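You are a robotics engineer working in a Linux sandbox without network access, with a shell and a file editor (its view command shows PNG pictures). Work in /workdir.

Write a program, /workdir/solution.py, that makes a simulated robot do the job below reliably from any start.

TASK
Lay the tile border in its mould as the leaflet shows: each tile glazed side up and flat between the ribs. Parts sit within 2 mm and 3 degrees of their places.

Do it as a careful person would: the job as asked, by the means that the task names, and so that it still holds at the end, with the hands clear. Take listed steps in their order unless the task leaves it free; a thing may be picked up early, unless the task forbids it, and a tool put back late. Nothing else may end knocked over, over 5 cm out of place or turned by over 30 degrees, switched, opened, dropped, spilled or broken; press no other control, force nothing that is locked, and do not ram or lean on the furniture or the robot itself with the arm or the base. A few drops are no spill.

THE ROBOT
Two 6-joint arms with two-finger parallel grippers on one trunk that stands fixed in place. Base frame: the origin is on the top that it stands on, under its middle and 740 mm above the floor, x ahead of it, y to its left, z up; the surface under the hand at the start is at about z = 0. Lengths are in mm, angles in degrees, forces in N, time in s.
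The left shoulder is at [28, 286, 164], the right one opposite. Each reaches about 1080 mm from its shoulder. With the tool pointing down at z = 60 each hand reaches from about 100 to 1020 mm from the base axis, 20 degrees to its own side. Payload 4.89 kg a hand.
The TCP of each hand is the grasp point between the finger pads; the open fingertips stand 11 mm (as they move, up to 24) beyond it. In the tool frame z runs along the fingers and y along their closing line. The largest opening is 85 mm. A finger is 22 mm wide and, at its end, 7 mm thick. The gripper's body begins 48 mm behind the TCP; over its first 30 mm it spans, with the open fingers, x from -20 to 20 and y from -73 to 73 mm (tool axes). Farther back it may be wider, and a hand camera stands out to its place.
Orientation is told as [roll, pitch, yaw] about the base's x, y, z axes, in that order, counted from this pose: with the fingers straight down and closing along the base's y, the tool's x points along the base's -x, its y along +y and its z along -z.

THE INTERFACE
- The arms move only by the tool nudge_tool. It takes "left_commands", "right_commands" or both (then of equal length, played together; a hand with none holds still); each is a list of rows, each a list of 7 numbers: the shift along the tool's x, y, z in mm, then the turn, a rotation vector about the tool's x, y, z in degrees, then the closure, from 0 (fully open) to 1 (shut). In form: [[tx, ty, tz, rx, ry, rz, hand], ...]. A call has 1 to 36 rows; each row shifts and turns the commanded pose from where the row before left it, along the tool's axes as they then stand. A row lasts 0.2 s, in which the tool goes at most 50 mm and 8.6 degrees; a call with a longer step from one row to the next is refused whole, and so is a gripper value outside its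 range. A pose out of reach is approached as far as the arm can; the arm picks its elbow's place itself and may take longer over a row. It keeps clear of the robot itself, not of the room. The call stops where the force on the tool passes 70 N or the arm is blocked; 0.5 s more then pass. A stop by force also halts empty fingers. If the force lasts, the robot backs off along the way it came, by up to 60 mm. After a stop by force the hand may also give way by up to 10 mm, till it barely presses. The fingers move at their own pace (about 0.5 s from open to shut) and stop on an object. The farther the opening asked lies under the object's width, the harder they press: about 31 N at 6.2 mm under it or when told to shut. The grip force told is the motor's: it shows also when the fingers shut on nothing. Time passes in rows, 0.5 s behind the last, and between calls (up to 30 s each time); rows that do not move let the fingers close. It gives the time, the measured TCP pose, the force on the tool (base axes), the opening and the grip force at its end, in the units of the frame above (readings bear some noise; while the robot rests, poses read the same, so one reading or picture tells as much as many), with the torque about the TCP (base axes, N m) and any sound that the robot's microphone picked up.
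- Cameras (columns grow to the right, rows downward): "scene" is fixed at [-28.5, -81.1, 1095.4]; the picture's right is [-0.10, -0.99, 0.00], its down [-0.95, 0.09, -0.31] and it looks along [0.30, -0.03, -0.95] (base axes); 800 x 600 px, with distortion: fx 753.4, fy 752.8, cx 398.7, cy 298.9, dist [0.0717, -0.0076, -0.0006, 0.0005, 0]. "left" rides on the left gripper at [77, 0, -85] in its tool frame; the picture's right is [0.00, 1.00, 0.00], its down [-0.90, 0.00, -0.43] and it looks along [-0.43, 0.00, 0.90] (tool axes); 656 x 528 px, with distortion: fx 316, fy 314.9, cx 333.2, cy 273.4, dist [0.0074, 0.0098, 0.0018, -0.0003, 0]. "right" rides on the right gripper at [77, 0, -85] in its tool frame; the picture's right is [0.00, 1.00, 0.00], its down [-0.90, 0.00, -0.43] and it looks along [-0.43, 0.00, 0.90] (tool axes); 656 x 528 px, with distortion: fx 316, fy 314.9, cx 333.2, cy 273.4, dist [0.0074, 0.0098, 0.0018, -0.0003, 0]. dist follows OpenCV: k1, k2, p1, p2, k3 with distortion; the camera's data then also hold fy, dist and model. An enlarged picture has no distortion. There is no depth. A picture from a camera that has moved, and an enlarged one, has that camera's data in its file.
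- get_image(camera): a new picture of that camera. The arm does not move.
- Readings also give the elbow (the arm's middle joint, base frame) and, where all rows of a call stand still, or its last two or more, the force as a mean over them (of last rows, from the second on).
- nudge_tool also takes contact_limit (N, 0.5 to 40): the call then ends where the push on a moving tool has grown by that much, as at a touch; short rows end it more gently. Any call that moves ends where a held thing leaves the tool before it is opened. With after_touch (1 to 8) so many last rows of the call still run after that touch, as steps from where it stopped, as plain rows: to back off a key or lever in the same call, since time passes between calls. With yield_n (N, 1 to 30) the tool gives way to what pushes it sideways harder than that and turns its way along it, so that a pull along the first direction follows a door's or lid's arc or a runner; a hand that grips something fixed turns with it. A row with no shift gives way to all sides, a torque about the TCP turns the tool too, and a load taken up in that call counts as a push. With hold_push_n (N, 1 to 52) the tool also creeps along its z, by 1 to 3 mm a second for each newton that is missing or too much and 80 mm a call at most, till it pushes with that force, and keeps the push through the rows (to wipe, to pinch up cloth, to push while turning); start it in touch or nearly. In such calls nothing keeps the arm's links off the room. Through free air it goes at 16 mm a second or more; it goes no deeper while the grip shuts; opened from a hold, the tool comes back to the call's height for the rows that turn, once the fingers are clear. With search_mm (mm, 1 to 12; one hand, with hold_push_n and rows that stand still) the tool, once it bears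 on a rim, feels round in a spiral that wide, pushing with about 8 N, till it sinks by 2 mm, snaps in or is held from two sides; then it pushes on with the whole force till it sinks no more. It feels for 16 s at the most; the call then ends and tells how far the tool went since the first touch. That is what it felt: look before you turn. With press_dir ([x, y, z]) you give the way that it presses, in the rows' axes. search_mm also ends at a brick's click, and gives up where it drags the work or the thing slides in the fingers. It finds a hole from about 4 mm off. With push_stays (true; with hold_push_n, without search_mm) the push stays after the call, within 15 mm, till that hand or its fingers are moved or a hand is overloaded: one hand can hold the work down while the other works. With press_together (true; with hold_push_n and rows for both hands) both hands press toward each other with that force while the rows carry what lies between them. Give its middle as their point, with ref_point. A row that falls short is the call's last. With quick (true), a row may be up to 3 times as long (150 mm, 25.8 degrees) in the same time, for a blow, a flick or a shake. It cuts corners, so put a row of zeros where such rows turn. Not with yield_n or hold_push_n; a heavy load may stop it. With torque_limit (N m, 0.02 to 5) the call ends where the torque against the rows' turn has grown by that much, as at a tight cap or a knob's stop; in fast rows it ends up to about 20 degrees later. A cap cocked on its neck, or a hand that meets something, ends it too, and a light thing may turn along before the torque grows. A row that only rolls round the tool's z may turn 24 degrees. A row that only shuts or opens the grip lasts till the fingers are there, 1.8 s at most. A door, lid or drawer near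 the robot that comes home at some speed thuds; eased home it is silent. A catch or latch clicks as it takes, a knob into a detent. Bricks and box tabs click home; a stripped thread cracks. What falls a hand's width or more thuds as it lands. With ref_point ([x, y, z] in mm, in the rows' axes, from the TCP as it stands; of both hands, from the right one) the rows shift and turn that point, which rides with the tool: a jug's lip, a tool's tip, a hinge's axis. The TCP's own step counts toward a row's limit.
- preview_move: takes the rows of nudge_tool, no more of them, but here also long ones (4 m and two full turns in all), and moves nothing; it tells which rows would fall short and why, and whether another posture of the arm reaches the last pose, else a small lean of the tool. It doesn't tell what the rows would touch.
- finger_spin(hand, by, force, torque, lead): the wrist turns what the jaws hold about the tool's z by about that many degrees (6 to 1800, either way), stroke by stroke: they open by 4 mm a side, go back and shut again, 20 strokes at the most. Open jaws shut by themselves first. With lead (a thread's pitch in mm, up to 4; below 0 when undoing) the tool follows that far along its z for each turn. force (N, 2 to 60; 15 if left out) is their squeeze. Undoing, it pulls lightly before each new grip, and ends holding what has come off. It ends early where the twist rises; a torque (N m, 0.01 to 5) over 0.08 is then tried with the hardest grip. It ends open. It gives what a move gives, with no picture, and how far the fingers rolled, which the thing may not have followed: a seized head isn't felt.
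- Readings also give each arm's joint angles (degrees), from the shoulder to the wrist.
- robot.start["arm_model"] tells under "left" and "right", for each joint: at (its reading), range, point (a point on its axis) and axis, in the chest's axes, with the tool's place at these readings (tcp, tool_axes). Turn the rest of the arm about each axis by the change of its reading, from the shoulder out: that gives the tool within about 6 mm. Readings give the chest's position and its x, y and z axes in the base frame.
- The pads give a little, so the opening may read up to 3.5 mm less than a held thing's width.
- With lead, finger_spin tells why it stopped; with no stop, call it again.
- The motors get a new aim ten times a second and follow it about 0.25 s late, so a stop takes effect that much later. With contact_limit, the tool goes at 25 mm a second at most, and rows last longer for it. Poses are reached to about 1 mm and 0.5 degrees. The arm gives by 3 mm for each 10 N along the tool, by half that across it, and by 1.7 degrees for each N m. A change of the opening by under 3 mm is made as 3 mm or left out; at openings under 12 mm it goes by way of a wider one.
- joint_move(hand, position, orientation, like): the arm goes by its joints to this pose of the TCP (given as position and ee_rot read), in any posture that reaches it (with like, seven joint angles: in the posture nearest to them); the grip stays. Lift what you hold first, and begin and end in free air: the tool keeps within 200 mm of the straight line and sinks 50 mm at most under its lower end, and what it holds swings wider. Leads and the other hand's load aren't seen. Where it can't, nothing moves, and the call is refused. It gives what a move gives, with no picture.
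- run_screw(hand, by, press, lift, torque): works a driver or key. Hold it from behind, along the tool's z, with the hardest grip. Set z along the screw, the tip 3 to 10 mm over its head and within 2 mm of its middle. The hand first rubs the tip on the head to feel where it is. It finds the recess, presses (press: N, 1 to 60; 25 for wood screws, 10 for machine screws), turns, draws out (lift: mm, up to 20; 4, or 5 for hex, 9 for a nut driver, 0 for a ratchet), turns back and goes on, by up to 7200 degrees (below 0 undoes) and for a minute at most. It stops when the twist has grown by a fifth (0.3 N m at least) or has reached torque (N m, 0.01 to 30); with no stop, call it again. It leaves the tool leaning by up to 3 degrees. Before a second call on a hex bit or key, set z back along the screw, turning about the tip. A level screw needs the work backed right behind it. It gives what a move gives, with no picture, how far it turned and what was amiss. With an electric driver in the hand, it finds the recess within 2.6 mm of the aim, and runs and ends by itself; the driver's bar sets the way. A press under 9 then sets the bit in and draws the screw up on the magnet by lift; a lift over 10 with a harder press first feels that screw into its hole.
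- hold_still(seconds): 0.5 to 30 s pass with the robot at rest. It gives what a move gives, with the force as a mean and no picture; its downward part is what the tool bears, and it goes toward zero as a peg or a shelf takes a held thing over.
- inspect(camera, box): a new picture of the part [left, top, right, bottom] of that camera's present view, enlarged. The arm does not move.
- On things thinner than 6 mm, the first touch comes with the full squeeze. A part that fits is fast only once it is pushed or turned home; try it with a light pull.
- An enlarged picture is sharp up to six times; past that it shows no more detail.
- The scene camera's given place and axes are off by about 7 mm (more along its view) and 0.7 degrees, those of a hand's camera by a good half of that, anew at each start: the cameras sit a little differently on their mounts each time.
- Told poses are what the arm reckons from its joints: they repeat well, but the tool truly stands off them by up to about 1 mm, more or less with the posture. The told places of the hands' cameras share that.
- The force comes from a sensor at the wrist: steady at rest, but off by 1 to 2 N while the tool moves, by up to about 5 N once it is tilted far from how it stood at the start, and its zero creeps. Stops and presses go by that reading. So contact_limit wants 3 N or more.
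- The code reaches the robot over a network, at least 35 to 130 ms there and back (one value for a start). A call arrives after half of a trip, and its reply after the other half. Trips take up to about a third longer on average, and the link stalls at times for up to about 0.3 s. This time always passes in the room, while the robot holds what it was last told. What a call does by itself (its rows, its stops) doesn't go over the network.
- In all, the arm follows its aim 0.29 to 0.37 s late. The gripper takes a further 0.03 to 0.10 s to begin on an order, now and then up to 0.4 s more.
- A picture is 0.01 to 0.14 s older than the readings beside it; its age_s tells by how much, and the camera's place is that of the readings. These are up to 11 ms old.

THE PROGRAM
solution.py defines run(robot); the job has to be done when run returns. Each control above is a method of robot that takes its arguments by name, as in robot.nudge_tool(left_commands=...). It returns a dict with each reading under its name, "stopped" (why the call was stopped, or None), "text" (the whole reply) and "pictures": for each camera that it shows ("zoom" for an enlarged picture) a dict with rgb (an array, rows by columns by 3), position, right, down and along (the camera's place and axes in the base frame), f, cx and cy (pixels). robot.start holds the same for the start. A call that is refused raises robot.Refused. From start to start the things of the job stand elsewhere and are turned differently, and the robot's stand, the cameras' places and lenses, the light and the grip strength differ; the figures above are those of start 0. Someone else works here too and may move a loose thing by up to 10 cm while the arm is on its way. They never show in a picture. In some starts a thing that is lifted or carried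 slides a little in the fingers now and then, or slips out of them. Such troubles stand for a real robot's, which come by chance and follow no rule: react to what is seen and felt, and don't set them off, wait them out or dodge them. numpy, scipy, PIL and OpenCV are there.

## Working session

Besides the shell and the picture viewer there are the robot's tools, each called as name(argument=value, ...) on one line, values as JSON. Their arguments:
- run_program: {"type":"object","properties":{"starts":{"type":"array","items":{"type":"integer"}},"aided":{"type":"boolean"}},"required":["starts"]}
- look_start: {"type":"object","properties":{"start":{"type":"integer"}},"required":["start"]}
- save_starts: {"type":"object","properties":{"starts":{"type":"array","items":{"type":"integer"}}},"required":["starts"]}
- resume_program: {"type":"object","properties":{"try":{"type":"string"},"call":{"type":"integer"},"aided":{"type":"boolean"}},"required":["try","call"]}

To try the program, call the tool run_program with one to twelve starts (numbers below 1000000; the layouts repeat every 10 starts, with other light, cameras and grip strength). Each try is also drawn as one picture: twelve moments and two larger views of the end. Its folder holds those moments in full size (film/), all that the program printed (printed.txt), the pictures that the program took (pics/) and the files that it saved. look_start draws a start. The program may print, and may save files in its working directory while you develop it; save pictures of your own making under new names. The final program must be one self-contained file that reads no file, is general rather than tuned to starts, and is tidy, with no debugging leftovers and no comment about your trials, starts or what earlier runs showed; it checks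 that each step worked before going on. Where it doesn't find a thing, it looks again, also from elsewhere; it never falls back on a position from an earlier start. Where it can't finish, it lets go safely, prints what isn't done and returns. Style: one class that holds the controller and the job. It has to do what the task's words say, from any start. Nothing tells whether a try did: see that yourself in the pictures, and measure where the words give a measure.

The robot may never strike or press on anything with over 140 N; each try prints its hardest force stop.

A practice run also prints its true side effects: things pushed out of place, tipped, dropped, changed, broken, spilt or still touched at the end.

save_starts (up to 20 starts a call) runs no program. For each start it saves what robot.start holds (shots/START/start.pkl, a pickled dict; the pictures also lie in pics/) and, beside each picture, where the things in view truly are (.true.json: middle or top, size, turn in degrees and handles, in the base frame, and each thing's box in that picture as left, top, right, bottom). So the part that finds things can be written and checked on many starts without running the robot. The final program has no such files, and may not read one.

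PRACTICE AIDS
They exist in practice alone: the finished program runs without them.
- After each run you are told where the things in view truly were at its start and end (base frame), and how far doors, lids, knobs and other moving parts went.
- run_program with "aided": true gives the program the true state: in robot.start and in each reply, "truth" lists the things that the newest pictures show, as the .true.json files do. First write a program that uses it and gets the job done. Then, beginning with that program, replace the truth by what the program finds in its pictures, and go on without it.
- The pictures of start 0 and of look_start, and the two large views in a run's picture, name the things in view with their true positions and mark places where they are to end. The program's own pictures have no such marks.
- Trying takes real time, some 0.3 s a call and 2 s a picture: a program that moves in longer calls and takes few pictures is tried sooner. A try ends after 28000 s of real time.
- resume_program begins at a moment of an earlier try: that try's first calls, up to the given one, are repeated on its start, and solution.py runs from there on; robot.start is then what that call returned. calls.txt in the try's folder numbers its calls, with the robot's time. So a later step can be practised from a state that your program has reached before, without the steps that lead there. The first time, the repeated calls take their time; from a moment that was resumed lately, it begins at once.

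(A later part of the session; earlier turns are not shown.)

run_program(starts=[16,12,15,17], aided=true)

```text
start 16: the program ran to its end; ended at 2441 s after 1632 calls; force stops 0; side effects: none; picture: runs/011_start16/film.png
truly, at the start (base frame, mm): mosaic mould middle [253.0, 20.0, 16.0], turned -90.0 degrees; square yellow tile middle [354.0, 295.0, 15.0], turned -90.0 degrees; narrow red tile middle [268.0, -215.0, 15.0], turned -90.0 degrees; square green tile middle [253.0, 213.0, 15.0], turned -84.0 degrees; narrow brown tile middle [353.0, -160.0, 15.0], turned -90.0 degrees; narrow red tile middle [183.0, -269.0, 15.0], turned -90.0 degrees; narrow green tile middle [183.0, -159.0, 15.0], turned -90.0 degrees; square black tile middle [197.0, 300.0, 15.0], turned 153.0 degrees; square brown tile middle [354.0, 215.0, 15.0], turned -90.0 degrees; narrow red tile middle [353.0, -270.0, 15.0], turned -90.0 degrees; narrow black tile middle [183.0, -214.0, 15.0], turned -90.0 degrees; narrow green tile middle [268.0, -160.0, 15.0], turned -90.0 degrees; square yellow tile middle [269.0, 295.0, 15.0], turned -90.0 degrees; narrow red tile middle [353.0, -215.0, 15.0], turned -90.0 degrees; narrow yellow tile middle [268.0, -270.0, 15.0], turned -90.0 degrees; leaflet middle [533.0, -445.0, 133.0], turned -86.0 degrees
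truly, at the end (base frame, mm): mosaic mould middle [253.0, 21.0, 16.0], turned -90.0 degrees; square yellow tile middle [285.0, 124.0, 25.0], turned -90.0 degrees; narrow red tile middle [233.0, 60.0, 25.0], turned -89.0 degrees; square green tile middle [285.0, 47.0, 25.0], turned -90.0 degrees; narrow brown tile middle [285.0, 8.0, 25.0], turned -90.0 degrees; narrow red tile middle [233.0, -70.0, 25.0], turned -90.0 degrees; narrow green tile middle [233.0, 138.0, 25.0], turned -89.0 degrees; square black tile middle [285.0, -83.0, 25.0], turned 180.0 degrees; square brown tile middle [233.0, 99.0, 25.0], turned -90.0 degrees; narrow red tile middle [285.0, -18.0, 25.0], turned -91.0 degrees; narrow black tile middle [233.0, 34.0, 25.0], turned -90.0 degrees; narrow green tile middle [284.0, -44.0, 25.0], turned -90.0 degrees; square yellow tile middle [233.0, -32.0, 25.0], turned -90.0 degrees; narrow red tile middle [285.0, 85.0, 25.0], turned -90.0 degrees; narrow yellow tile middle [233.0, -96.0, 25.0], turned 90.0 degrees; leaflet middle [533.0, -445.0, 133.0], turned -86.0 degrees
Not done: some tiles could not be laid
Not laid: the green tile at u = 13 mm, v = -26 mm
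scans 104 seats 14 shifts 9 lost 12 real 4289 cpu 195

start 12: the program ran to its end; ended at 2443 s after 1672 calls; force stops 0; side effects: none; picture: runs/011_start12/film.png
truly, at the start (base frame, mm): mosaic mould middle [255.0, 26.0, 16.0], turned -89.0 degrees; square yellow tile middle [358.0, 318.0, 15.0], turned -154.0 degrees; narrow red tile middle [277.0, -209.0, 15.0], turned -89.0 degrees; square green tile middle [266.0, 221.0, 15.0], turned -89.0 degrees; narrow brown tile middle [375.0, -140.0, 15.0], turned 21.0 degrees; narrow red tile middle [194.0, -266.0, 15.0], turned -89.0 degrees; narrow green tile middle [191.0, -156.0, 15.0], turned -89.0 degrees; square black tile middle [179.0, 299.0, 15.0], turned -89.0 degrees; narrow green tile middle [181.0, 219.0, 15.0], turned -89.0 degrees; square brown tile middle [347.0, 236.0, 15.0], turned 103.0 degrees; narrow red tile middle [364.0, -261.0, 15.0], turned -89.0 degrees; narrow black tile middle [192.0, -211.0, 15.0], turned -89.0 degrees; narrow green tile middle [276.0, -154.0, 15.0], turned -89.0 degrees; square yellow tile middle [264.0, 301.0, 15.0], turned -89.0 degrees; narrow red tile middle [362.0, -206.0, 15.0], turned -89.0 degrees; narrow yellow tile middle [279.0, -264.0, 15.0], turned -89.0 degrees
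truly, at the end (base frame, mm): mosaic mould middle [256.0, 26.0, 16.0], turned -89.0 degrees; square yellow tile middle [284.0, 131.0, 25.0], turned -89.0 degrees; narrow red tile middle [235.0, 64.0, 25.0], turned -89.0 degrees; square green tile middle [287.0, 53.0, 25.0], turned -89.0 degrees; narrow brown tile middle [288.0, 14.0, 25.0], turned 91.0 degrees; narrow red tile middle [238.0, -65.0, 25.0], turned -88.0 degrees; narrow green tile middle [289.0, -38.0, 25.0], turned -89.0 degrees; square black tile middle [290.0, -77.0, 25.0], turned -88.0 degrees; narrow green tile middle [232.0, 143.0, 25.0], turned -88.0 degrees; square brown tile middle [234.0, 103.0, 25.0], turned 91.0 degrees; narrow red tile middle [289.0, -12.0, 25.0], turned -88.0 degrees; narrow black tile middle [235.0, 39.0, 25.0], turned -89.0 degrees; narrow green tile middle [280.0, -148.0, 15.0], turned 91.0 degrees; square yellow tile middle [237.0, -27.0, 25.0], turned -89.0 degrees; narrow red tile middle [286.0, 92.0, 25.0], turned -88.0 degrees; narrow yellow tile middle [238.0, -91.0, 25.0], turned -89.0 degrees
Not done: some tiles could not be laid
Not laid: the green tile at u = 13 mm, v = -26 mm
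scans 104 seats 15 shifts 9 lost 6 real 4321 cpu 179

start 15: the program ran to its end; ended at 2428 s after 1514 calls; force stops 7, the hardest at 97 N; side effects: none; picture: runs/011_start15/film.png
truly, at the start (base frame, mm): mosaic mould middle [256.0, 125.0, 16.0], turned -93.0 degrees; square yellow tile middle [362.0, 386.0, 15.0], turned 41.0 degrees; narrow red tile middle [258.0, -110.0, 15.0], turned -93.0 degrees; square green tile middle [283.0, 319.0, 15.0], turned -93.0 degrees; narrow brown tile middle [346.0, -60.0, 15.0], turned -93.0 degrees; narrow red tile middle [170.0, -160.0, 15.0], turned -93.0 degrees; narrow green tile middle [176.0, -50.0, 15.0], turned -93.0 degrees; narrow green tile middle [198.0, 324.0, 15.0], turned -93.0 degrees; square brown tile middle [368.0, 314.0, 15.0], turned -93.0 degrees; narrow red tile middle [340.0, -170.0, 15.0], turned -93.0 degrees; narrow black tile middle [173.0, -105.0, 15.0], turned -93.0 degrees; narrow green tile middle [261.0, -55.0, 15.0], turned -93.0 degrees; square yellow tile middle [288.0, 399.0, 15.0], turned -93.0 degrees; narrow red tile middle [343.0, -115.0, 15.0], turned -93.0 degrees; narrow yellow tile middle [255.0, -165.0, 15.0], turned -93.0 degrees; leaflet middle [544.0, -257.0, 133.0], turned -91.0 degrees
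truly, at the end (base frame, mm): mosaic mould middle [254.0, 126.0, 16.0], turned -93.0 degrees; square yellow tile middle [292.0, 228.0, 25.0], turned 86.0 degrees; narrow red tile middle [220.0, 167.0, 28.0], turned 86.0 degrees; square green tile middle [288.0, 149.0, 25.0], turned -94.0 degrees; narrow brown tile middle [285.0, 110.0, 25.0], turned 87.0 degrees; narrow red tile middle [229.0, 35.0, 25.0], turned 87.0 degrees; narrow green tile middle [241.0, 243.0, 25.0], turned -94.0 degrees; square black tile middle [280.0, 20.0, 25.0], turned -4.0 degrees; narrow green tile middle [233.0, 114.0, 25.0], turned 86.0 degrees; square brown tile middle [239.0, 204.0, 25.0], turned -94.0 degrees; narrow red tile middle [284.0, 85.0, 25.0], turned -93.0 degrees; narrow black tile middle [263.0, 138.0, 37.0], turned -93.0 degrees; narrow green tile middle [282.0, 59.0, 25.0], turned -94.0 degrees; square yellow tile middle [298.0, 386.0, 15.0], turned 114.0 degrees; narrow red tile middle [290.0, 189.0, 25.0], turned -94.0 degrees; narrow yellow tile middle [228.0, 10.0, 25.0], turned -93.0 degrees
Not done: some tiles could not be laid
Not laid: the green tile at u = -26 mm, v = 26 mm
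Not laid: the red tile at u = -39 mm, v = -26 mm
Not laid: the black tile at u = -13 mm, v = -26 mm
Not laid: the yellow tile at u = 52 mm, v = -26 mm
scans 48 seats 28 shifts 33 lost 12 real 4562 cpu 405

start 17: the program ran to its end; ended at 2448 s after 1647 calls; force stops 0; side effects: none; picture: runs/011_start17/film.png
truly, at the start (base frame, mm): mosaic mould middle [246.0, 22.0, 16.0], turned -93.0 degrees; square yellow tile middle [362.0, 291.0, 15.0], turned -93.0 degrees; narrow red tile middle [263.0, -230.0, 15.0], turned -86.0 degrees; square green tile middle [273.0, 216.0, 15.0], turned -93.0 degrees; narrow brown tile middle [337.0, -163.0, 15.0], turned -93.0 degrees; narrow red tile middle [161.0, -264.0, 15.0], turned -93.0 degrees; narrow green tile middle [167.0, -154.0, 15.0], turned -93.0 degrees; square black tile middle [204.0, 276.0, 15.0], turned 21.0 degrees; square brown tile middle [376.0, 225.0, 15.0], turned 176.0 degrees; narrow red tile middle [330.0, -273.0, 15.0], turned -93.0 degrees; narrow black tile middle [164.0, -209.0, 15.0], turned -93.0 degrees; narrow green tile middle [252.0, -159.0, 15.0], turned -93.0 degrees; square yellow tile middle [277.0, 296.0, 15.0], turned -93.0 degrees; narrow red tile middle [334.0, -218.0, 15.0], turned -93.0 degrees; narrow yellow tile middle [246.0, -269.0, 15.0], turned -93.0 degrees; leaflet middle [537.0, -462.0, 133.0], turned -91.0 degrees
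truly, at the end (base frame, mm): mosaic mould middle [246.0, 22.0, 16.0], turned -93.0 degrees; square yellow tile middle [284.0, 124.0, 25.0], turned -3.0 degrees; narrow red tile middle [276.0, -18.0, 25.0], turned -93.0 degrees; square green tile middle [280.0, 46.0, 25.0], turned -93.0 degrees; narrow brown tile middle [277.0, 8.0, 25.0], turned -93.0 degrees; narrow red tile middle [228.0, 62.0, 25.0], turned -93.0 degrees; narrow green tile middle [232.0, 140.0, 25.0], turned -93.0 degrees; square black tile middle [272.0, -83.0, 25.0], turned -3.0 degrees; narrow green tile middle [225.0, 10.0, 25.0], turned -93.0 degrees; square brown tile middle [230.0, 101.0, 25.0], turned 177.0 degrees; narrow red tile middle [282.0, 85.0, 25.0], turned -93.0 degrees; narrow black tile middle [227.0, 36.0, 25.0], turned -93.0 degrees; narrow green tile middle [275.0, -44.0, 25.0], turned -93.0 degrees; square yellow tile middle [223.0, -29.0, 25.0], turned -93.0 degrees; narrow red tile middle [328.0, -203.0, 15.0], turned 79.0 degrees; narrow yellow tile middle [246.0, -269.0, 15.0], turned -93.0 degrees
Not done: some tiles could not be laid
Not laid: the red tile at u = 91 mm, v = -26 mm
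Not laid: the yellow tile at u = 117 mm, v = -26 mm
scans 105 seats 13 shifts 7 lost 8 real 4225 cpu 167
```

```bash
cd /workdir; for s in 16 12 17; do echo == $s; grep -E 'CHAOS|^> (try_cell|refind_mould|check)' runs/011_start$s/trace.txt | cut -c1-130 | awk '{k=$1" "$2" "$3; if (k!=p || $2=="CHAOS") print; p=k}'; done
```

```text
== 16
> try_cell cell(yellow,-104.0,26.0) 0 t 98.6
!!! CHAOS drop at [306.8 179.4  62.3  -0.    0.   89.9]
> try_cell cell(yellow,-104.0,26.0) 1 t 130.6
> try_cell cell(red,-65.0,26.0) 0 t 193.2
> try_cell cell(green,-26.0,26.0) 0 t 223.1
!!! CHAOS drop at [274.7  94.3  61.9   0.    0.   91.3]
> try_cell cell(green,-26.0,26.0) 2 t 279.4
> try_cell cell(brown,13.0,26.0) 0 t 309.4
> try_cell cell(red,39.0,26.0) 0 t 337.8
!!! CHAOS tumble at [ 343.  -232.7   67.3   -0.1   -0.    89.8] 61.50713556154675
> try_cell cell(red,39.0,26.0) 1 t 364.8
> try_cell cell(green,65.0,26.0) 0 t 399.8
> try_cell cell(black,104.0,26.0) 0 t 423.5
!!! CHAOS tumble at [268.6 172.   67.3   0.   -0.1 107.8] 65.40583816763797
> try_cell cell(black,104.0,26.0) 2 t 503.7
> try_cell cell(green,-117.0,-26.0) 0 t 556.4
> try_cell cell(brown,-78.0,-26.0) 0 t 585.7
!!! CHAOS tumble at [335.4 197.   67.4  -0.2  -0.1  90. ] 60.591230263305434
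> try_cell cell(brown,-78.0,-26.0) 1 t 617.9
> try_cell cell(red,-39.0,-26.0) 0 t 653.7
!!! CHAOS tumble at [ 263.1 -174.2   67.3   -0.2   -0.1   90.5] 60.62089841096618
> try_cell cell(red,-39.0,-26.0) 1 t 684.8
> try_cell cell(black,-13.0,-26.0) 0 t 715.6
> try_cell cell(green,13.0,-26.0) 0 t 753.7
!!! CHAOS drop at [251.9 135.   62.3  -0.   -0.   90.1]
> try_cell cell(green,13.0,-26.0) 2 t 918.3
> try_cell cell(yellow,52.0,-26.0) 0 t 1573.7
> try_cell cell(red,91.0,-26.0) 0 t 1755.5
!!! CHAOS drop at [ 202.  -244.    63.8    0.    25.    90.2]
> try_cell cell(red,91.0,-26.0) 1 t 1913.4
> try_cell cell(yellow,117.0,-26.0) 0 t 1954.8
!!! CHAOS tumble at [ 262.8 -244.4   67.2    0.1   -0.    90.5] 67.46488197065635
> try_cell cell(yellow,117.0,-26.0) 1 t 2110.2
> check_border t 2165.9
> try_cell cell(green,13.0,-26.0) 0 t 2175.9
> check_border t 2409.9
== 12
> try_cell cell(yellow,-104.0,26.0) 0 t 96.6
> try_cell cell(red,-65.0,26.0) 0 t 127.8
> try_cell cell(green,-26.0,26.0) 0 t 156.8
> try_cell cell(brown,13.0,26.0) 0 t 185.5
!!! CHAOS offset [ 2.4 -1.1 -0. ]
> try_cell cell(red,39.0,26.0) 0 t 253.3
!!! CHAOS tumble at [ 351.5 -225.    67.2   -0.1    0.    91.4] 59.098720640041456
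> try_cell cell(red,39.0,26.0) 1 t 280.8
> try_cell cell(green,65.0,26.0) 0 t 338.5
!!! CHAOS drop at [ 281.  -102.2   61.9   -0.     0.    91.5]
> try_cell cell(green,65.0,26.0) 1 t 477.3
> try_cell cell(black,104.0,26.0) 0 t 504.0
!!! CHAOS drop at [273.9  87.   62.2  -0.1   0.   91.3]
> try_cell cell(black,104.0,26.0) 2 t 671.4
> try_cell cell(green,-117.0,-26.0) 0 t 737.3
> try_cell cell(brown,-78.0,-26.0) 0 t 775.6
!!! CHAOS mould [260.4  25.9  19.  -88.6] + [ 31.4 -11.9   0.   -5.1]
> try_cell cell(red,-39.0,-26.0) 0 t 797.4
> refind_mould right t 853.0
> try_cell cell(red,-39.0,-26.0) 2 t 856.6
> try_cell cell(black,-13.0,-26.0) 0 t 881.2
!!! CHAOS offset [-2.5  1.3 -0. ]
> try_cell cell(green,13.0,-26.0) 0 t 931.8
!!! CHAOS mould [260.5  25.8  19.  -88.5] + [  7.6 -13.4   0.    0.1]
> try_cell cell(green,13.0,-26.0) 7 t 1699.5
> try_cell cell(yellow,52.0,-26.0) 0 t 1714.5
!!! CHAOS tumble at [292.  221.2  71.2  -0.1   0.1  91.4] 67.35316520364596
> try_cell cell(yellow,52.0,-26.0) 2 t 1786.1
> refind_mould left t 1855.4
> try_cell cell(yellow,52.0,-26.0) 4 t 1859.0
!!! CHAOS mould [260.7  25.6  19.  -88.8] + [26.  12.4  0.   0.8]
> try_cell cell(red,91.0,-26.0) 0 t 1883.4
> refind_mould right t 1921.7
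> try_cell cell(red,91.0,-26.0) 2 t 1925.3
> try_cell cell(yellow,117.0,-26.0) 0 t 1950.7
!!! CHAOS offset [ 1.3 -2.5 -0. ]
> try_cell cell(yellow,117.0,-26.0) 1 t 1993.3
> check_border t 2021.2
> try_cell cell(green,13.0,-26.0) 0 t 2032.1
> check_border t 2412.1
== 17
> try_cell cell(yellow,-104.0,26.0) 0 t 99.1
!!! CHAOS tumble at [350.3 266.4  66.8   0.    0.1  87. ] 56.19930389002213
> try_cell cell(yellow,-104.0,26.0) 1 t 134.3
> try_cell cell(red,-65.0,26.0) 0 t 180.6
!!! CHAOS tumble at [ 326.  -172.1   67.3   -0.1    0.1   86.8] 59.95372430335334
> try_cell cell(red,-65.0,26.0) 1 t 337.3
> try_cell cell(green,-26.0,26.0) 0 t 366.8
!!! CHAOS offset [-2.7  2.6 -0. ]
> try_cell cell(brown,13.0,26.0) 0 t 402.2
!!! CHAOS tumble at [ 327.7 -137.6   67.2    0.1   -0.1   86.7] 66.50581710750598
> try_cell cell(brown,13.0,26.0) 1 t 561.2
> try_cell cell(red,39.0,26.0) 0 t 593.7
!!! CHAOS drop at [275.2 -27.5  62.2  -0.    0.   87.1]
> try_cell cell(red,39.0,26.0) 1 t 746.4
> try_cell cell(green,65.0,26.0) 0 t 790.4
!!! CHAOS drop at [270.2 -64.5  62.5   0.   -0.   86.7]
> try_cell cell(green,65.0,26.0) 1 t 941.0
> try_cell cell(black,104.0,26.0) 0 t 970.5
!!! CHAOS mould [252.2  22.8  19.  -93.3] + [-14.5   5.9   0.   -2.9]
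> try_cell cell(black,104.0,26.0) 1 t 991.7
> refind_mould left t 1011.1
> try_cell cell(black,104.0,26.0) 2 t 1015.4
> try_cell cell(green,-117.0,-26.0) 0 t 1041.4
!!! CHAOS tumble at [ 176.8 -109.5   66.7    0.     0.    86.2] 60.81979672489294
> try_cell cell(green,-117.0,-26.0) 1 t 1200.5
> try_cell cell(brown,-78.0,-26.0) 0 t 1228.5
> try_cell cell(red,-39.0,-26.0) 0 t 1256.9
!!! CHAOS tumble at [ 243.3 -160.5   67.5    0.     0.1   86.4] 63.233083940668266
> try_cell cell(red,-39.0,-26.0) 2 t 1432.2
!!! CHAOS mould [252.1  22.4  19.  -93.1] + [-33.3 -17.7   0.   -3.3]
> try_cell cell(black,-13.0,-26.0) 0 t 1460.1
> refind_mould right t 1495.9
> try_cell cell(black,-13.0,-26.0) 2 t 1499.6
> try_cell cell(green,13.0,-26.0) 0 t 1525.5
!!! CHAOS drop at [243.3  79.8  62.4   0.   -0.   87.7]
> try_cell cell(green,13.0,-26.0) 2 t 1834.5
!!! CHAOS mould [251.9  22.3  19.  -93.4] + [-22.3  -6.7   0.   -2.7]
> try_cell cell(yellow,52.0,-26.0) 0 t 1862.1
> refind_mould left t 1899.0
> try_cell cell(yellow,52.0,-26.0) 2 t 1908.4
> try_cell cell(red,91.0,-26.0) 0 t 1934.8
> check_border t 2402.7
```

```bash
cd /workdir && grep -v -E '^   (mv|pic|mould)' runs/011_start16/trace.txt | awk '/t 753.7/{p=1} p' | head -90 | cut -c1-190; echo; grep -v -E '^   (mv|pic|mould)' runs/011_start17/trace.txt | awk '/t 180.6/{p=1} p' | head -50 | cut -c1-190
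```

```text
> try_cell cell(green,13.0,-26.0) 0 t 753.7
> shift green23 [184.  215.7  15. ] yaw 90.3 tilt 0.0 e0.62 c0.83 t 757.3
> pick left green23 [184.  215.7  15. ] yaw 90.3 tilt 0.0 e0.62 c0.83 grip(w49.0 d3 op66.0 sqFalse) t 757.3
   fit green23 [183.1 215.9  15. ] yaw 89.3 tilt 0.0 e0.54 c0.96 d [-0.9  0.2  0. ]
< pick [ 6.2  0.  18.7]
> set_down left green23 [183.1 215.9  15. ] yaw 89.3 tilt 0.0 e0.62 c0.83 grip(w49.0 d3 op66.0 sqFalse) [265.4 218.3  34.1  -0.  -15.   90.3] green23 [265.4 217.3  15. ] yaw 90.3 tilt 0.0 t 
< carry True
< shift True
# call 541
> try_cell cell(green,13.0,-26.0) 1 t 775.2
> lay left green23 [265.4 217.3  15. ] yaw 90.3 tilt 0.0 grip(w49.0 d3 op66.0 sqTrue) cell(green,13.0,-26.0) 89.89 t 775.2
> pick left green23 [265.4 217.3  15. ] yaw 90.3 tilt 0.0 grip(w49.0 d3 op66.0 sqTrue) t 775.2
   fit green23 [264.6 216.4  15. ] yaw 90.2 tilt 0.0 e0.61 c0.90 d [-0.8 -0.9  0. ]
< pick [ 0.2  0.  18.4]
!!! CHAOS drop at [251.9 135.   62.3  -0.   -0.   90.1]
> scan left [251.9 135.2] 220 True t 786.9
   find 11 [('green', 23)] 0.0s
       TRUE {'name': 'narrow green tile', 'centre': [253.0, 178.0, 15.0], 'yaw': 94.0, 'tilt': 180, 'foot_top_z': [9.0, 21.0]}
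> scan left [251.9 135.2] 300 True t 796.5
   find 12 [('green', 23)] 0.0s
       TRUE {'name': 'narrow green tile', 'centre': [253.0, 178.0, 15.0], 'yaw': 94.0, 'tilt': 180, 'foot_top_z': [9.0, 21.0]}
> scan left [258.2  19.9] 300 True t 810.4
   find 13 [('green', 23)] 0.0s
       TRUE {'name': 'narrow green tile', 'centre': [253.0, 178.0, 15.0], 'yaw': 94.0, 'tilt': 180, 'foot_top_z': [9.0, 21.0]}
> scan left [258.2 249.9] 300 True t 823.3
   find 14 [('green', 23)] 0.0s
       TRUE {'name': 'narrow green tile', 'centre': [253.0, 178.0, 15.0], 'yaw': 94.0, 'tilt': 180, 'foot_top_z': [9.0, 21.0]}
> scan right [ 258.2 -210.1] 300 True t 837.3
   find 15 [('green', 23)] 0.0s
       TRUE {'name': 'narrow green tile', 'centre': [253.0, 178.0, 15.0], 'yaw': 94.0, 'tilt': 180, 'foot_top_z': [9.0, 21.0]}
> scan left [388.2 169.9] 300 True t 852.9
   find 16 [('green', 23)] 0.0s
       TRUE {'name': 'narrow green tile', 'centre': [253.0, 178.0, 15.0], 'yaw': 94.0, 'tilt': 180, 'foot_top_z': [9.0, 21.0]}
> scan right [ 388.2 -130.1] 300 True t 868.4
   find 17 [('green', 23)] 0.0s
       TRUE {'name': 'narrow green tile', 'centre': [253.0, 178.0, 15.0], 'yaw': 94.0, 'tilt': 180, 'foot_top_z': [9.0, 21.0]}
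> scan left [298.2 399.9] 300 True t 883.4
   find 18 [('green', 23)] 3.6s
       TRUE {'name': 'narrow green tile', 'centre': [253.0, 178.0, 15.0], 'yaw': 94.0, 'tilt': 180, 'foot_top_z': [9.0, 21.0]}
> scan right [ 298.2 -360.1] 300 True t 898.9
   find 19 [('green', 23)] 0.0s
       TRUE {'name': 'narrow green tile', 'centre': [253.0, 178.0, 15.0], 'yaw': 94.0, 'tilt': 180, 'foot_top_z': [9.0, 21.0]}
< carry False
# call 638
> try_cell cell(green,13.0,-26.0) 2 t 918.3
> scan left [258.2  19.9] 300 True t 918.3
   find 20 [('green', 23)] 0.0s
       TRUE {'name': 'narrow green tile', 'centre': [253.0, 178.0, 15.0], 'yaw': 94.0, 'tilt': 180, 'foot_top_z': [9.0, 21.0]}
> scan left [258.2 249.9] 300 True t 933.3
   find 21 [('green', 23)] 0.0s
       TRUE {'name': 'narrow green tile', 'centre': [253.0, 178.0, 15.0], 'yaw': 94.0, 'tilt': 180, 'foot_top_z': [9.0, 21.0]}
> scan right [ 258.2 -210.1] 300 True t 947.0
   find 22 [('green', 23)] 0.0s
       TRUE {'name': 'narrow green tile', 'centre': [253.0, 178.0, 15.0], 'yaw': 94.0, 'tilt': 180, 'foot_top_z': [9.0, 21.0]}
> scan left [388.2 169.9] 300 True t 963.0
   find 23 [('green', 23)] 0.0s
       TRUE {'name': 'narrow green tile', 'centre': [253.0, 178.0, 15.0], 'yaw': 94.0, 'tilt': 180, 'foot_top_z': [9.0, 21.0]}
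> scan right [ 388.2 -130.1] 300 True t 977.8
   find 24 [('green', 23)] 0.0s
       TRUE {'name': 'narrow green tile', 'centre': [253.0, 178.0, 15.0], 'yaw': 94.0, 'tilt': 180, 'foot_top_z': [9.0, 21.0]}
> scan left [298.2 399.9] 300 True t 992.8
   find 25 [('green', 23)] 3.3s
       TRUE {'name': 'narrow green tile', 'centre': [253.0, 178.0, 15.0], 'yaw': 94.0, 'tilt': 180, 'foot_top_z': [9.0, 21.0]}
> scan right [ 298.2 -360.1] 300 True t 1008.3
   find 26 [('green', 23)] 0.0s
       TRUE {'name': 'narrow green tile', 'centre': [253.0, 178.0, 15.0], 'yaw': 94.0, 'tilt': 180, 'foot_top_z': [9.0, 21.0]}
# call 707
> try_cell cell(green,13.0,-26.0) 3 t 1027.6
> scan left [258.2  19.9] 300 True t 1027.6
   find 27 [('green', 23)] 0.0s
       TRUE {'name': 'narrow green tile', 'centre': [253.0, 178.0, 15.0], 'yaw': 94.0, 'tilt': 180, 'foot_top_z': [9.0, 21.0]}
> scan left [258.2 249.9] 300 True t 1042.7
   find 28 [('green', 23)] 0.0s
       TRUE {'name': 'narrow green tile', 'centre': [253.0, 178.0, 15.0], 'yaw': 94.0, 'tilt': 180, 'foot_top_z': [9.0, 21.0]}
> scan right [ 258.2 -210.1] 300 True t 1056.2
   find 29 [('green', 23)] 0.0s
       TRUE {'name': 'narrow green tile', 'centre': [253.0, 178.0, 15.0], 'yaw': 94.0, 'tilt': 180, 'foot_top_z': [9.0, 21.0]}
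> scan left [388.2 169.9] 300 True t 1071.8
   find 30 [('green', 23)] 0.0s
       TRUE {'name': 'narrow green tile', 'centre': [253.0, 178.0, 15.0], 'yaw': 94.0, 'tilt': 180, 'foot_top_z': [9.0, 21.0]}
> scan right [ 388.2 -130.1] 300 True t 1086.8
   find 31 [('green', 23)] 0.0s
       TRUE {'name': 'narrow green tile', 'centre': [253.0, 178.0, 15.0], 'yaw': 94.0, 'tilt': 180, 'foot_top_z': [9.0, 21.0]}
> scan left [298.2 399.9] 300 True t 1101.8
   find 32 [('green', 23)] 3.3s
       TRUE {'name': 'narrow green tile', 'centre': [253.0, 178.0, 15.0], 'yaw': 94.0, 'tilt': 180, 'foot_top_z': [9.0, 21.0]}
> scan right [ 298.2 -360.1] 300 True t 1117.3
   find 33 [('green', 23)] 0.0s
       TRUE {'name': 'narrow green tile', 'centre': [253.0, 178.0, 15.0], 'yaw': 94.0, 'tilt': 180, 'foot_top_z': [9.0, 21.0]}
# call 776

> try_cell cell(red,-65.0,26.0) 0 t 180.6
> lay right red23 [ 334.1 -217.5   15. ] yaw 87.0 tilt 0.0 e0.68 c0.95 grip(w49.0 d3 op66.0 sqTrue) cell(red,-65.0,26.0) 86.89 t 184.0
> pick right red23 [ 334.1 -217.5   15. ] yaw 87.0 tilt 0.0 e0.68 c0.95 grip(w49.0 d3 op66.0 sqTrue) t 184.0
   fit red23 [ 333.7 -217.6   15. ] yaw 86.8 tilt 0.0 e0.64 c0.93 d [-0.4 -0.1  0. ]
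< pick [-0.1  0.  18.4]
!!! CHAOS tumble at [ 326.  -172.1   67.3   -0.1    0.1   86.8] 59.95372430335334
> scan right [ 333.8 -217. ] 220 True t 203.1
   find 3 [('red', 23)] 0.0s
       TRUE {'name': 'narrow red tile', 'centre': [328.0, -203.0, 15.0], 'yaw': 79.0, 'tilt': 180, 'foot_top_z': [9.0, 21.0]}
> scan right [ 333.8 -217. ] 300 True t 212.4
   find 4 [('red', 23)] 0.0s
       TRUE {'name': 'narrow red tile', 'centre': [328.0, -203.0, 15.0], 'yaw': 79.0, 'tilt': 180, 'foot_top_z': [9.0, 21.0]}
> scan left [251.7  22.3] 300 True t 226.3
   find 5 [('red', 23)] 0.0s
       TRUE {'name': 'narrow red tile', 'centre': [328.0, -203.0, 15.0], 'yaw': 79.0, 'tilt': 180, 'foot_top_z': [9.0, 21.0]}
> scan left [251.7 252.3] 300 True t 241.6
   find 6 [('red', 23)] 0.0s
       TRUE {'name': 'narrow red tile', 'centre': [328.0, -203.0, 15.0], 'yaw': 79.0, 'tilt': 180, 'foot_top_z': [9.0, 21.0]}
> scan right [ 251.7 -207.7] 300 True t 255.1
   find 7 [('red', 23)] 0.0s
       TRUE {'name': 'narrow red tile', 'centre': [328.0, -203.0, 15.0], 'yaw': 79.0, 'tilt': 180, 'foot_top_z': [9.0, 21.0]}
> scan left [381.7 172.3] 300 True t 270.8
   find 8 [('red', 23)] 3.8s
       TRUE {'name': 'narrow red tile', 'centre': [328.0, -203.0, 15.0], 'yaw': 79.0, 'tilt': 180, 'foot_top_z': [9.0, 21.0]}
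> scan right [ 381.7 -127.7] 300 True t 286.0
   find 9 [('red', 23)] 0.0s
       TRUE {'name': 'narrow red tile', 'centre': [328.0, -203.0, 15.0], 'yaw': 79.0, 'tilt': 180, 'foot_top_z': [9.0, 21.0]}
> scan left [291.7 402.3] 300 True t 305.3
   find 10 [('red', 23)] 0.0s
       TRUE {'name': 'narrow red tile', 'centre': [328.0, -203.0, 15.0], 'yaw': 79.0, 'tilt': 180, 'foot_top_z': [9.0, 21.0]}
> scan right [ 291.7 -357.7] 300 True t 321.5
   find 11 [('red', 23)] 0.0s
       TRUE {'name': 'narrow red tile', 'centre': [328.0, -203.0, 15.0], 'yaw': 79.0, 'tilt': 180, 'foot_top_z': [9.0, 21.0]}
< carry False
# call 230
> try_cell cell(red,-65.0,26.0) 1 t 337.3
> lay right red23 [ 330.9 -271.9   15. ] yaw 86.9 tilt 0.0 e0.68 c0.96 grip(w49.0 d3 op66.0 sqTrue) cell(red,-65.0,26.0) 86.89 t 337.3
> pick right red23 [ 330.9 -271.9   15. ] yaw 86.9 tilt 0.0 e0.68 c0.96 grip(w49.0 d3 op66.0 sqTrue) t 337.3
   fit red23 [ 330.6 -273.    15. ] yaw 86.7 tilt 0.0 e0.65 c0.95 d [-0.3 -1.1  0. ]
< pick [ 0.7 -0.  17.7]
< carry True
   fit red23 [279.8  84.5  42.8] yaw 87.1 tilt 0.2 e0.61 c0.99 d [ 0.4 -0.  -0.6]
< see_held red23 [279.8  84.5  42.8] yaw 87.1 tilt 0.2
> seat right cell(red,-65.0,26.0) red23 [281.7  86.1  25. ] yaw -93.2 tilt 0.0 86.82 t 359.0
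< touch 31.00
# call 250
> try_cell cell(green,-26.0,26.0) 0 t 366.8
> lay left green49 [273.4 217.3  15. ] yaw 87.1 tilt 0.0 e0.62 c0.97 grip(w49.0 d3 op66.0 sqTrue) cell(green,-26.0,26.0) 86.82 t 370.9
> pick left green49 [273.4 217.3  15. ] yaw 87.1 tilt 0.0 e0.62 c0.97 grip(w49.0 d3 op66.0 sqTrue) t 370.9
   fit green49 [272.9 215.7  15. ] yaw 87.0 tilt 0.0 e0.57 c0.95 d [-0.5 -1.6  0. ]
```

```bash
cd /workdir && for s in 12 15 16 17; do echo == $s; grep -v -E '^   (mv|pic|mould|fit)' runs/011_start$s/trace.txt | grep -E -A5 'CHAOS (drop|tumble)' | grep -v -E '^(--|< carry|# call|> try|> scan|> lay|> shift|> pick)' | cut -c1-150; done
```

```text
== 12
!!! CHAOS tumble at [ 351.5 -225.    67.2   -0.1    0.    91.4] 59.098720640041456
   find 3 [('red', 23)] 4.1s
       red23 [ 351.7 -234.7   15. ] yaw 91.3 tilt 0.0 e0.66 c0.97
       TRUE {'name': 'narrow red tile', 'centre': [352.0, -234.0, 15.0], 'yaw': -89.0, 'tilt': 0, 'foot_top_z': [9.0, 21.0]}
!!! CHAOS drop at [ 281.  -102.2   61.9   -0.     0.    91.5]
   find 5 [('green', 23)] 0.0s
       TRUE {'name': 'narrow green tile', 'centre': [280.0, -148.0, 15.0], 'yaw': 91.0, 'tilt': 180, 'foot_top_z': [9.0, 21.0]}
   find 6 [('green', 23)] 0.0s
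!!! CHAOS drop at [273.9  87.   62.2  -0.1   0.   91.3]
   find 14 [('black', 49), ('green', 23)] 8.5s
       black49 [273.6  95.   36.8] yaw 92.0 tilt 1.4 e0.58 c0.92
       TRUE {'name': 'square black tile', 'centre': [273.0, 95.0, 37.0], 'yaw': -89.0, 'tilt': 0, 'foot_top_z': [31.0, 43.0]}
       TRUE {'name': 'narrow green tile', 'centre': [280.0, -148.0, 15.0], 'yaw': 91.0, 'tilt': 180, 'foot_top_z': [9.0, 21.0]}
!!! CHAOS tumble at [292.  221.2  71.2  -0.1   0.1  91.4] 67.35316520364596
   find 76 [('yellow', 49)] 12.5s
       yellow49 [280.6 123.4  37. ] yaw 90.6 tilt 6.3 e0.59 c0.44
       TRUE {'name': 'square yellow tile', 'centre': [284.0, 131.0, 25.0], 'yaw': -89.0, 'tilt': 0, 'foot_top_z': [19.0, 31.0]}
       TRUE {'name': 'square yellow tile', 'centre': [293.0, 203.0, 15.0], 'yaw': -88.0, 'tilt': 0, 'foot_top_z': [9.0, 21.0]}
== 15
!!! CHAOS drop at [339.  332.2  62.1   0.   -0.1  56.1]
   find 2 [('yellow', 49)] 5.6s
       yellow49 [342.7 352.7  23. ] yaw -38.6 tilt 21.8 e0.67 c0.77
       TRUE {'name': 'square yellow tile', 'centre': [343.0, 353.0, 23.0], 'yaw': 51.0, 'tilt': 22, 'foot_top_z': [9.0, 38.0]}
!!! CHAOS drop at [270.1  91.   67.9  -0.    0.   85.8]
   find 10 [('brown', 23)] 4.1s
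       brown23 [272.3  86.   27.2] yaw 84.1 tilt 5.4 e0.65 c0.93
       TRUE {'name': 'narrow brown tile', 'centre': [272.0, 86.0, 28.0], 'yaw': -96.0, 'tilt': 6, 'foot_top_z': [19.0, 36.0]}
!!! CHAOS tumble at [ 331.4 -132.2   73.4   -0.     0.1   86.4] 58.47640234161811
   find 11 [('red', 23)] 3.6s
       red23 [ 331.6 -142.9   15. ] yaw 85.4 tilt 0.0 e0.66 c0.97
       TRUE {'name': 'narrow red tile', 'centre': [331.0, -143.0, 15.0], 'yaw': -95.0, 'tilt': 0, 'foot_top_z': [9.0, 21.0]}
!!! CHAOS tumble at [264.5 -38.7  73.6   0.1  -0.   87. ] 66.14139504066232
   find 12 [('green', 23)] 4.0s
       green23 [264.2 -49.8  15. ] yaw 86.8 tilt 0.0 e0.62 c0.95
       TRUE {'name': 'narrow green tile', 'centre': [264.0, -50.0, 15.0], 'yaw': -93.0, 'tilt': 0, 'foot_top_z': [9.0, 21.0]}
!!! CHAOS tumble at [230.3 402.2  75.2  -0.1  25.1  -3.6] 55.27298878188189
   find 13 [('black', 49)] 9.5s
       black49 [213.9 402.8  20.2] yaw -3.1 tilt 14.9 e0.55 c0.86
       TRUE {'name': 'square black tile', 'centre': [214.0, 403.0, 15.0], 'yaw': -94.0, 'tilt': 0, 'foot_top_z': [9.0, 21.0]}
!!! CHAOS drop at [233.  200.1  68.7   0.   -0.   86.4]
   find 15 [('green', 23)] 4.4s
       green23 [228.1 194.3  27.8] yaw 81.6 tilt 4.7 e0.67 c0.95
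       TRUE {'name': 'narrow green tile', 'centre': [228.0, 195.0, 28.0], 'yaw': -98.0, 'tilt': 6, 'foot_top_z': [19.0, 36.0]}
!!! CHAOS drop at [244.2 208.1  68.1  -0.    0.   86.4]
   find 16 [('brown', 49)] 4.4s
       brown49 [253.6 216.   37.9] yaw 85.4 tilt 2.6 e0.59 c0.95
       TRUE {'name': 'square brown tile', 'centre': [254.0, 217.0, 37.0], 'yaw': -94.0, 'tilt': 0, 'foot_top_z': [31.0, 43.0]}
!!! CHAOS tumble at [240.  190.2  96.3  -1.8   0.   -4.6] 57.68236512829526
   find 18 [('red', 23)] 5.4s
       red23 [239.6 195.   37.7] yaw 84.8 tilt 2.0 e0.62 c0.88
       TRUE {'name': 'narrow red tile', 'centre': [241.0, 195.0, 37.0], 'yaw': -96.0, 'tilt': 0, 'foot_top_z': [31.0, 43.0]}
!!! CHAOS tumble at [182.5 -69.   89.7  -0.    0.1  86.5] 55.411643240717765
   find 23 [('black', 23)] 5.8s
       black23 [182.4 -80.2  15. ] yaw 86.9 tilt 0.0 e0.58 c0.97
       TRUE {'name': 'narrow black tile', 'centre': [182.0, -80.0, 15.0], 'yaw': -93.0, 'tilt': 0, 'foot_top_z': [9.0, 21.0]}
!!! CHAOS tumble at [223.4 325.1  90.7   0.1 -34.9  86.2] 64.89159799985983
   find 29 [('green', 23)] 3.0s
       green23 [221.1 321.5  15. ] yaw 81.0 tilt 0.0 e0.54 c0.98
       TRUE {'name': 'narrow green tile', 'centre': [221.0, 322.0, 15.0], 'yaw': -99.0, 'tilt': 0, 'foot_top_z': [9.0, 21.0]}
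!!! CHAOS tumble at [329.8 345.8  89.4  -0.2  -0.   42. ] 60.03419611796729
   find 30 [('yellow', 49)] 0.0s
       TRUE {'name': 'square yellow tile', 'centre': [298.0, 386.0, 15.0], 'yaw': 114.0, 'tilt': 180, 'foot_top_z': [9.0, 21.0]}
   find 31 [('yellow', 49)] 0.0s
!!! CHAOS tumble at [ 250.1 -139.    92.3   -0.    -0.1   87. ] 64.23140442889357
   find 46 [('yellow', 23)] 3.6s
       yellow23 [ 249.4 -149.9   15. ] yaw 87.5 tilt 0.0 e0.70 c0.99
       TRUE {'name': 'narrow yellow tile', 'centre': [249.0, -150.0, 15.0], 'yaw': -92.0, 'tilt': 0, 'foot_top_z': [9.0, 21.0]}
== 16
!!! CHAOS drop at [306.8 179.4  62.3  -0.    0.   89.9]
   find 2 [('yellow', 49)] 3.6s
       yellow49 [307.4 186.8  22.1] yaw -0.2 tilt 15.9 e0.69 c0.78
       TRUE {'name': 'square yellow tile', 'centre': [308.0, 187.0, 21.0], 'yaw': -91.0, 'tilt': 16, 'foot_top_z': [9.0, 34.0]}
!!! CHAOS drop at [274.7  94.3  61.9   0.    0.   91.3]
   find 5 [('green', 49)] 4.0s
       green49 [270.7 108.9  37.4] yaw -88.1 tilt 0.5 e0.66 c0.96
       TRUE {'name': 'square green tile', 'centre': [271.0, 109.0, 37.0], 'yaw': -88.0, 'tilt': 0, 'foot_top_z': [31.0, 43.0]}
!!! CHAOS tumble at [ 343.  -232.7   67.3   -0.1   -0.    89.8] 61.50713556154675
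   find 6 [('red', 23)] 7.1s
       red23 [ 343.1 -243.1   15. ] yaw 90.4 tilt 0.0 e0.68 c0.97
       TRUE {'name': 'narrow red tile', 'centre': [343.0, -243.0, 15.0], 'yaw': -90.0, 'tilt': 0, 'foot_top_z': [9.0, 21.0]}
!!! CHAOS tumble at [268.6 172.   67.3   0.   -0.1 107.8] 65.40583816763797
   find 7 [('black', 49)] 10.2s
       TRUE {'name': 'square black tile', 'centre': [264.0, 168.0, 27.0], 'yaw': -172.0, 'tilt': 31, 'foot_top_z': [9.0, 44.0]}
   find 8 [('black', 49)] 7.0s
!!! CHAOS tumble at [335.4 197.   67.4  -0.2  -0.1  90. ] 60.591230263305434
   find 9 [('brown', 49)] 10.3s
       brown49 [335.8 182.4  15. ] yaw 84.9 tilt 0.0 e0.59 c0.96
       TRUE {'name': 'square brown tile', 'centre': [336.0, 182.0, 15.0], 'yaw': -95.0, 'tilt': 0, 'foot_top_z': [9.0, 21.0]}
!!! CHAOS tumble at [ 263.1 -174.2   67.3   -0.2   -0.1   90.5] 60.62089841096618
   find 10 [('red', 23)] 3.5s
       red23 [ 263.  -185.7   15. ] yaw 91.6 tilt 0.0 e0.67 c0.97
       TRUE {'name': 'narrow red tile', 'centre': [263.0, -186.0, 15.0], 'yaw': -89.0, 'tilt': 0, 'foot_top_z': [9.0, 21.0]}
!!! CHAOS drop at [251.9 135.   62.3  -0.   -0.   90.1]
   find 11 [('green', 23)] 0.0s
       TRUE {'name': 'narrow green tile', 'centre': [253.0, 178.0, 15.0], 'yaw': 94.0, 'tilt': 180, 'foot_top_z': [9.0, 21.0]}
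   find 12 [('green', 23)] 0.0s
!!! CHAOS drop at [ 202.  -244.    63.8    0.    25.    90.2]
   find 71 [('green', 23), ('red', 23)] 3.9s
       red23 [ 200.6 -248.5   15. ] yaw -90.1 tilt 0.0 e0.70 c0.98
       TRUE {'name': 'narrow red tile', 'centre': [200.0, -248.0, 15.0], 'yaw': -90.0, 'tilt': 0, 'foot_top_z': [9.0, 21.0]}
!!! CHAOS tumble at [ 262.8 -244.4   67.2    0.1   -0.    90.5] 67.46488197065635
   find 80 [('green', 23), ('yellow', 23)] 3.0s
       yellow23 [ 262.1 -238.3   19.4] yaw 90.7 tilt 94.2 e0.61 c0.96
       TRUE {'name': 'narrow green tile', 'centre': [253.0, 178.0, 15.0], 'yaw': 94.0, 'tilt': 180, 'foot_top_z': [9.0, 21.0]}
       TRUE {'name': 'narrow yellow tile', 'centre': [262.0, -238.0, 21.0], 'yaw': -95.0, 'tilt': 90, 'foot_top_z': [9.0, 32.0]}
== 17
!!! CHAOS tumble at [350.3 266.4  66.8   0.    0.1  87. ] 56.19930389002213
   find 2 [('yellow', 49)] 5.3s
       yellow49 [340.  256.5  21.6] yaw -11.2 tilt 18.4 e0.62 c0.75
       TRUE {'name': 'square yellow tile', 'centre': [340.0, 255.0, 22.0], 'yaw': -101.0, 'tilt': 19, 'foot_top_z': [9.0, 36.0]}
!!! CHAOS tumble at [ 326.  -172.1   67.3   -0.1    0.1   86.8] 59.95372430335334
   find 3 [('red', 23)] 0.0s
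       TRUE {'name': 'narrow red tile', 'centre': [328.0, -203.0, 15.0], 'yaw': 79.0, 'tilt': 180, 'foot_top_z': [9.0, 21.0]}
   find 4 [('red', 23)] 0.0s
!!! CHAOS tumble at [ 327.7 -137.6   67.2    0.1   -0.1   86.7] 66.50581710750598
   find 12 [('brown', 23), ('red', 23)] 3.5s
       brown23 [ 327.5 -146.8   15. ] yaw 86.5 tilt 0.0 e0.63 c0.93
       TRUE {'name': 'narrow brown tile', 'centre': [327.0, -148.0, 15.0], 'yaw': -93.0, 'tilt': 0, 'foot_top_z': [9.0, 21.0]}
       TRUE {'name': 'narrow red tile', 'centre': [328.0, -203.0, 15.0], 'yaw': 79.0, 'tilt': 180, 'foot_top_z': [9.0, 21.0]}
!!! CHAOS drop at [275.2 -27.5  62.2  -0.    0.   87.1]
   find 21 [('red', 23), ('red', 23)] 6.6s
       red23 [275.  -47.   27.9] yaw 88.7 tilt 12.2 e0.68 c0.99
       TRUE {'name': 'narrow red tile', 'centre': [275.0, -48.0, 27.0], 'yaw': -91.0, 'tilt': 12, 'foot_top_z': [19.0, 36.0]}
       TRUE {'name': 'narrow red tile', 'centre': [328.0, -203.0, 15.0], 'yaw': 79.0, 'tilt': 180, 'foot_top_z': [9.0, 21.0]}
!!! CHAOS drop at [270.2 -64.5  62.5   0.   -0.   86.7]
   find 30 [('green', 23), ('red', 23)] 3.8s
       green23 [270.2 -69.2  26.7] yaw 87.8 tilt 4.2 e0.68 c0.97
       TRUE {'name': 'narrow green tile', 'centre': [270.0, -70.0, 27.0], 'yaw': -92.0, 'tilt': 5, 'foot_top_z': [19.0, 35.0]}
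       TRUE {'name': 'narrow red tile', 'centre': [328.0, -203.0, 15.0], 'yaw': 79.0, 'tilt': 180, 'foot_top_z': [9.0, 21.0]}
!!! CHAOS tumble at [ 176.8 -109.5   66.7    0.     0.    86.2] 60.81979672489294
   find 39 [('green', 23), ('red', 23)] 3.7s
       green23 [ 161. -138.   15.] yaw 8.6 tilt 0.0 e0.64 c0.97
       TRUE {'name': 'narrow green tile', 'centre': [161.0, -139.0, 15.0], 'yaw': -171.0, 'tilt': 0, 'foot_top_z': [9.0, 21.0]}
       TRUE {'name': 'narrow red tile', 'centre': [328.0, -203.0, 15.0], 'yaw': 79.0, 'tilt': 180, 'foot_top_z': [9.0, 21.0]}
!!! CHAOS tumble at [ 243.3 -160.5   67.5    0.     0.1   86.4] 63.233083940668266
   find 48 [('red', 23), ('red', 23)] 3.6s
       red23 [ 243.2 -170.6   15. ] yaw 87.4 tilt 0.0 e0.67 c0.96
       TRUE {'name': 'narrow red tile', 'centre': [243.0, -172.0, 15.0], 'yaw': -93.0, 'tilt': 0, 'foot_top_z': [9.0, 21.0]}
       TRUE {'name': 'narrow red tile', 'centre': [328.0, -203.0, 15.0], 'yaw': 79.0, 'tilt': 180, 'foot_top_z': [9.0, 21.0]}
!!! CHAOS drop at [243.3  79.8  62.4   0.   -0.   87.7]
   find 66 [('green', 23), ('red', 23)] 5.8s
       green23 [246.7  89.5  37.8] yaw 87.7 tilt 2.3 e0.63 c0.92
       TRUE {'name': 'narrow green tile', 'centre': [247.0, 89.0, 37.0], 'yaw': -92.0, 'tilt': 0, 'foot_top_z': [31.0, 43.0]}
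       TRUE {'name': 'narrow red tile', 'centre': [328.0, -203.0, 15.0], 'yaw': 79.0, 'tilt': 180, 'foot_top_z': [9.0, 21.0]}
```

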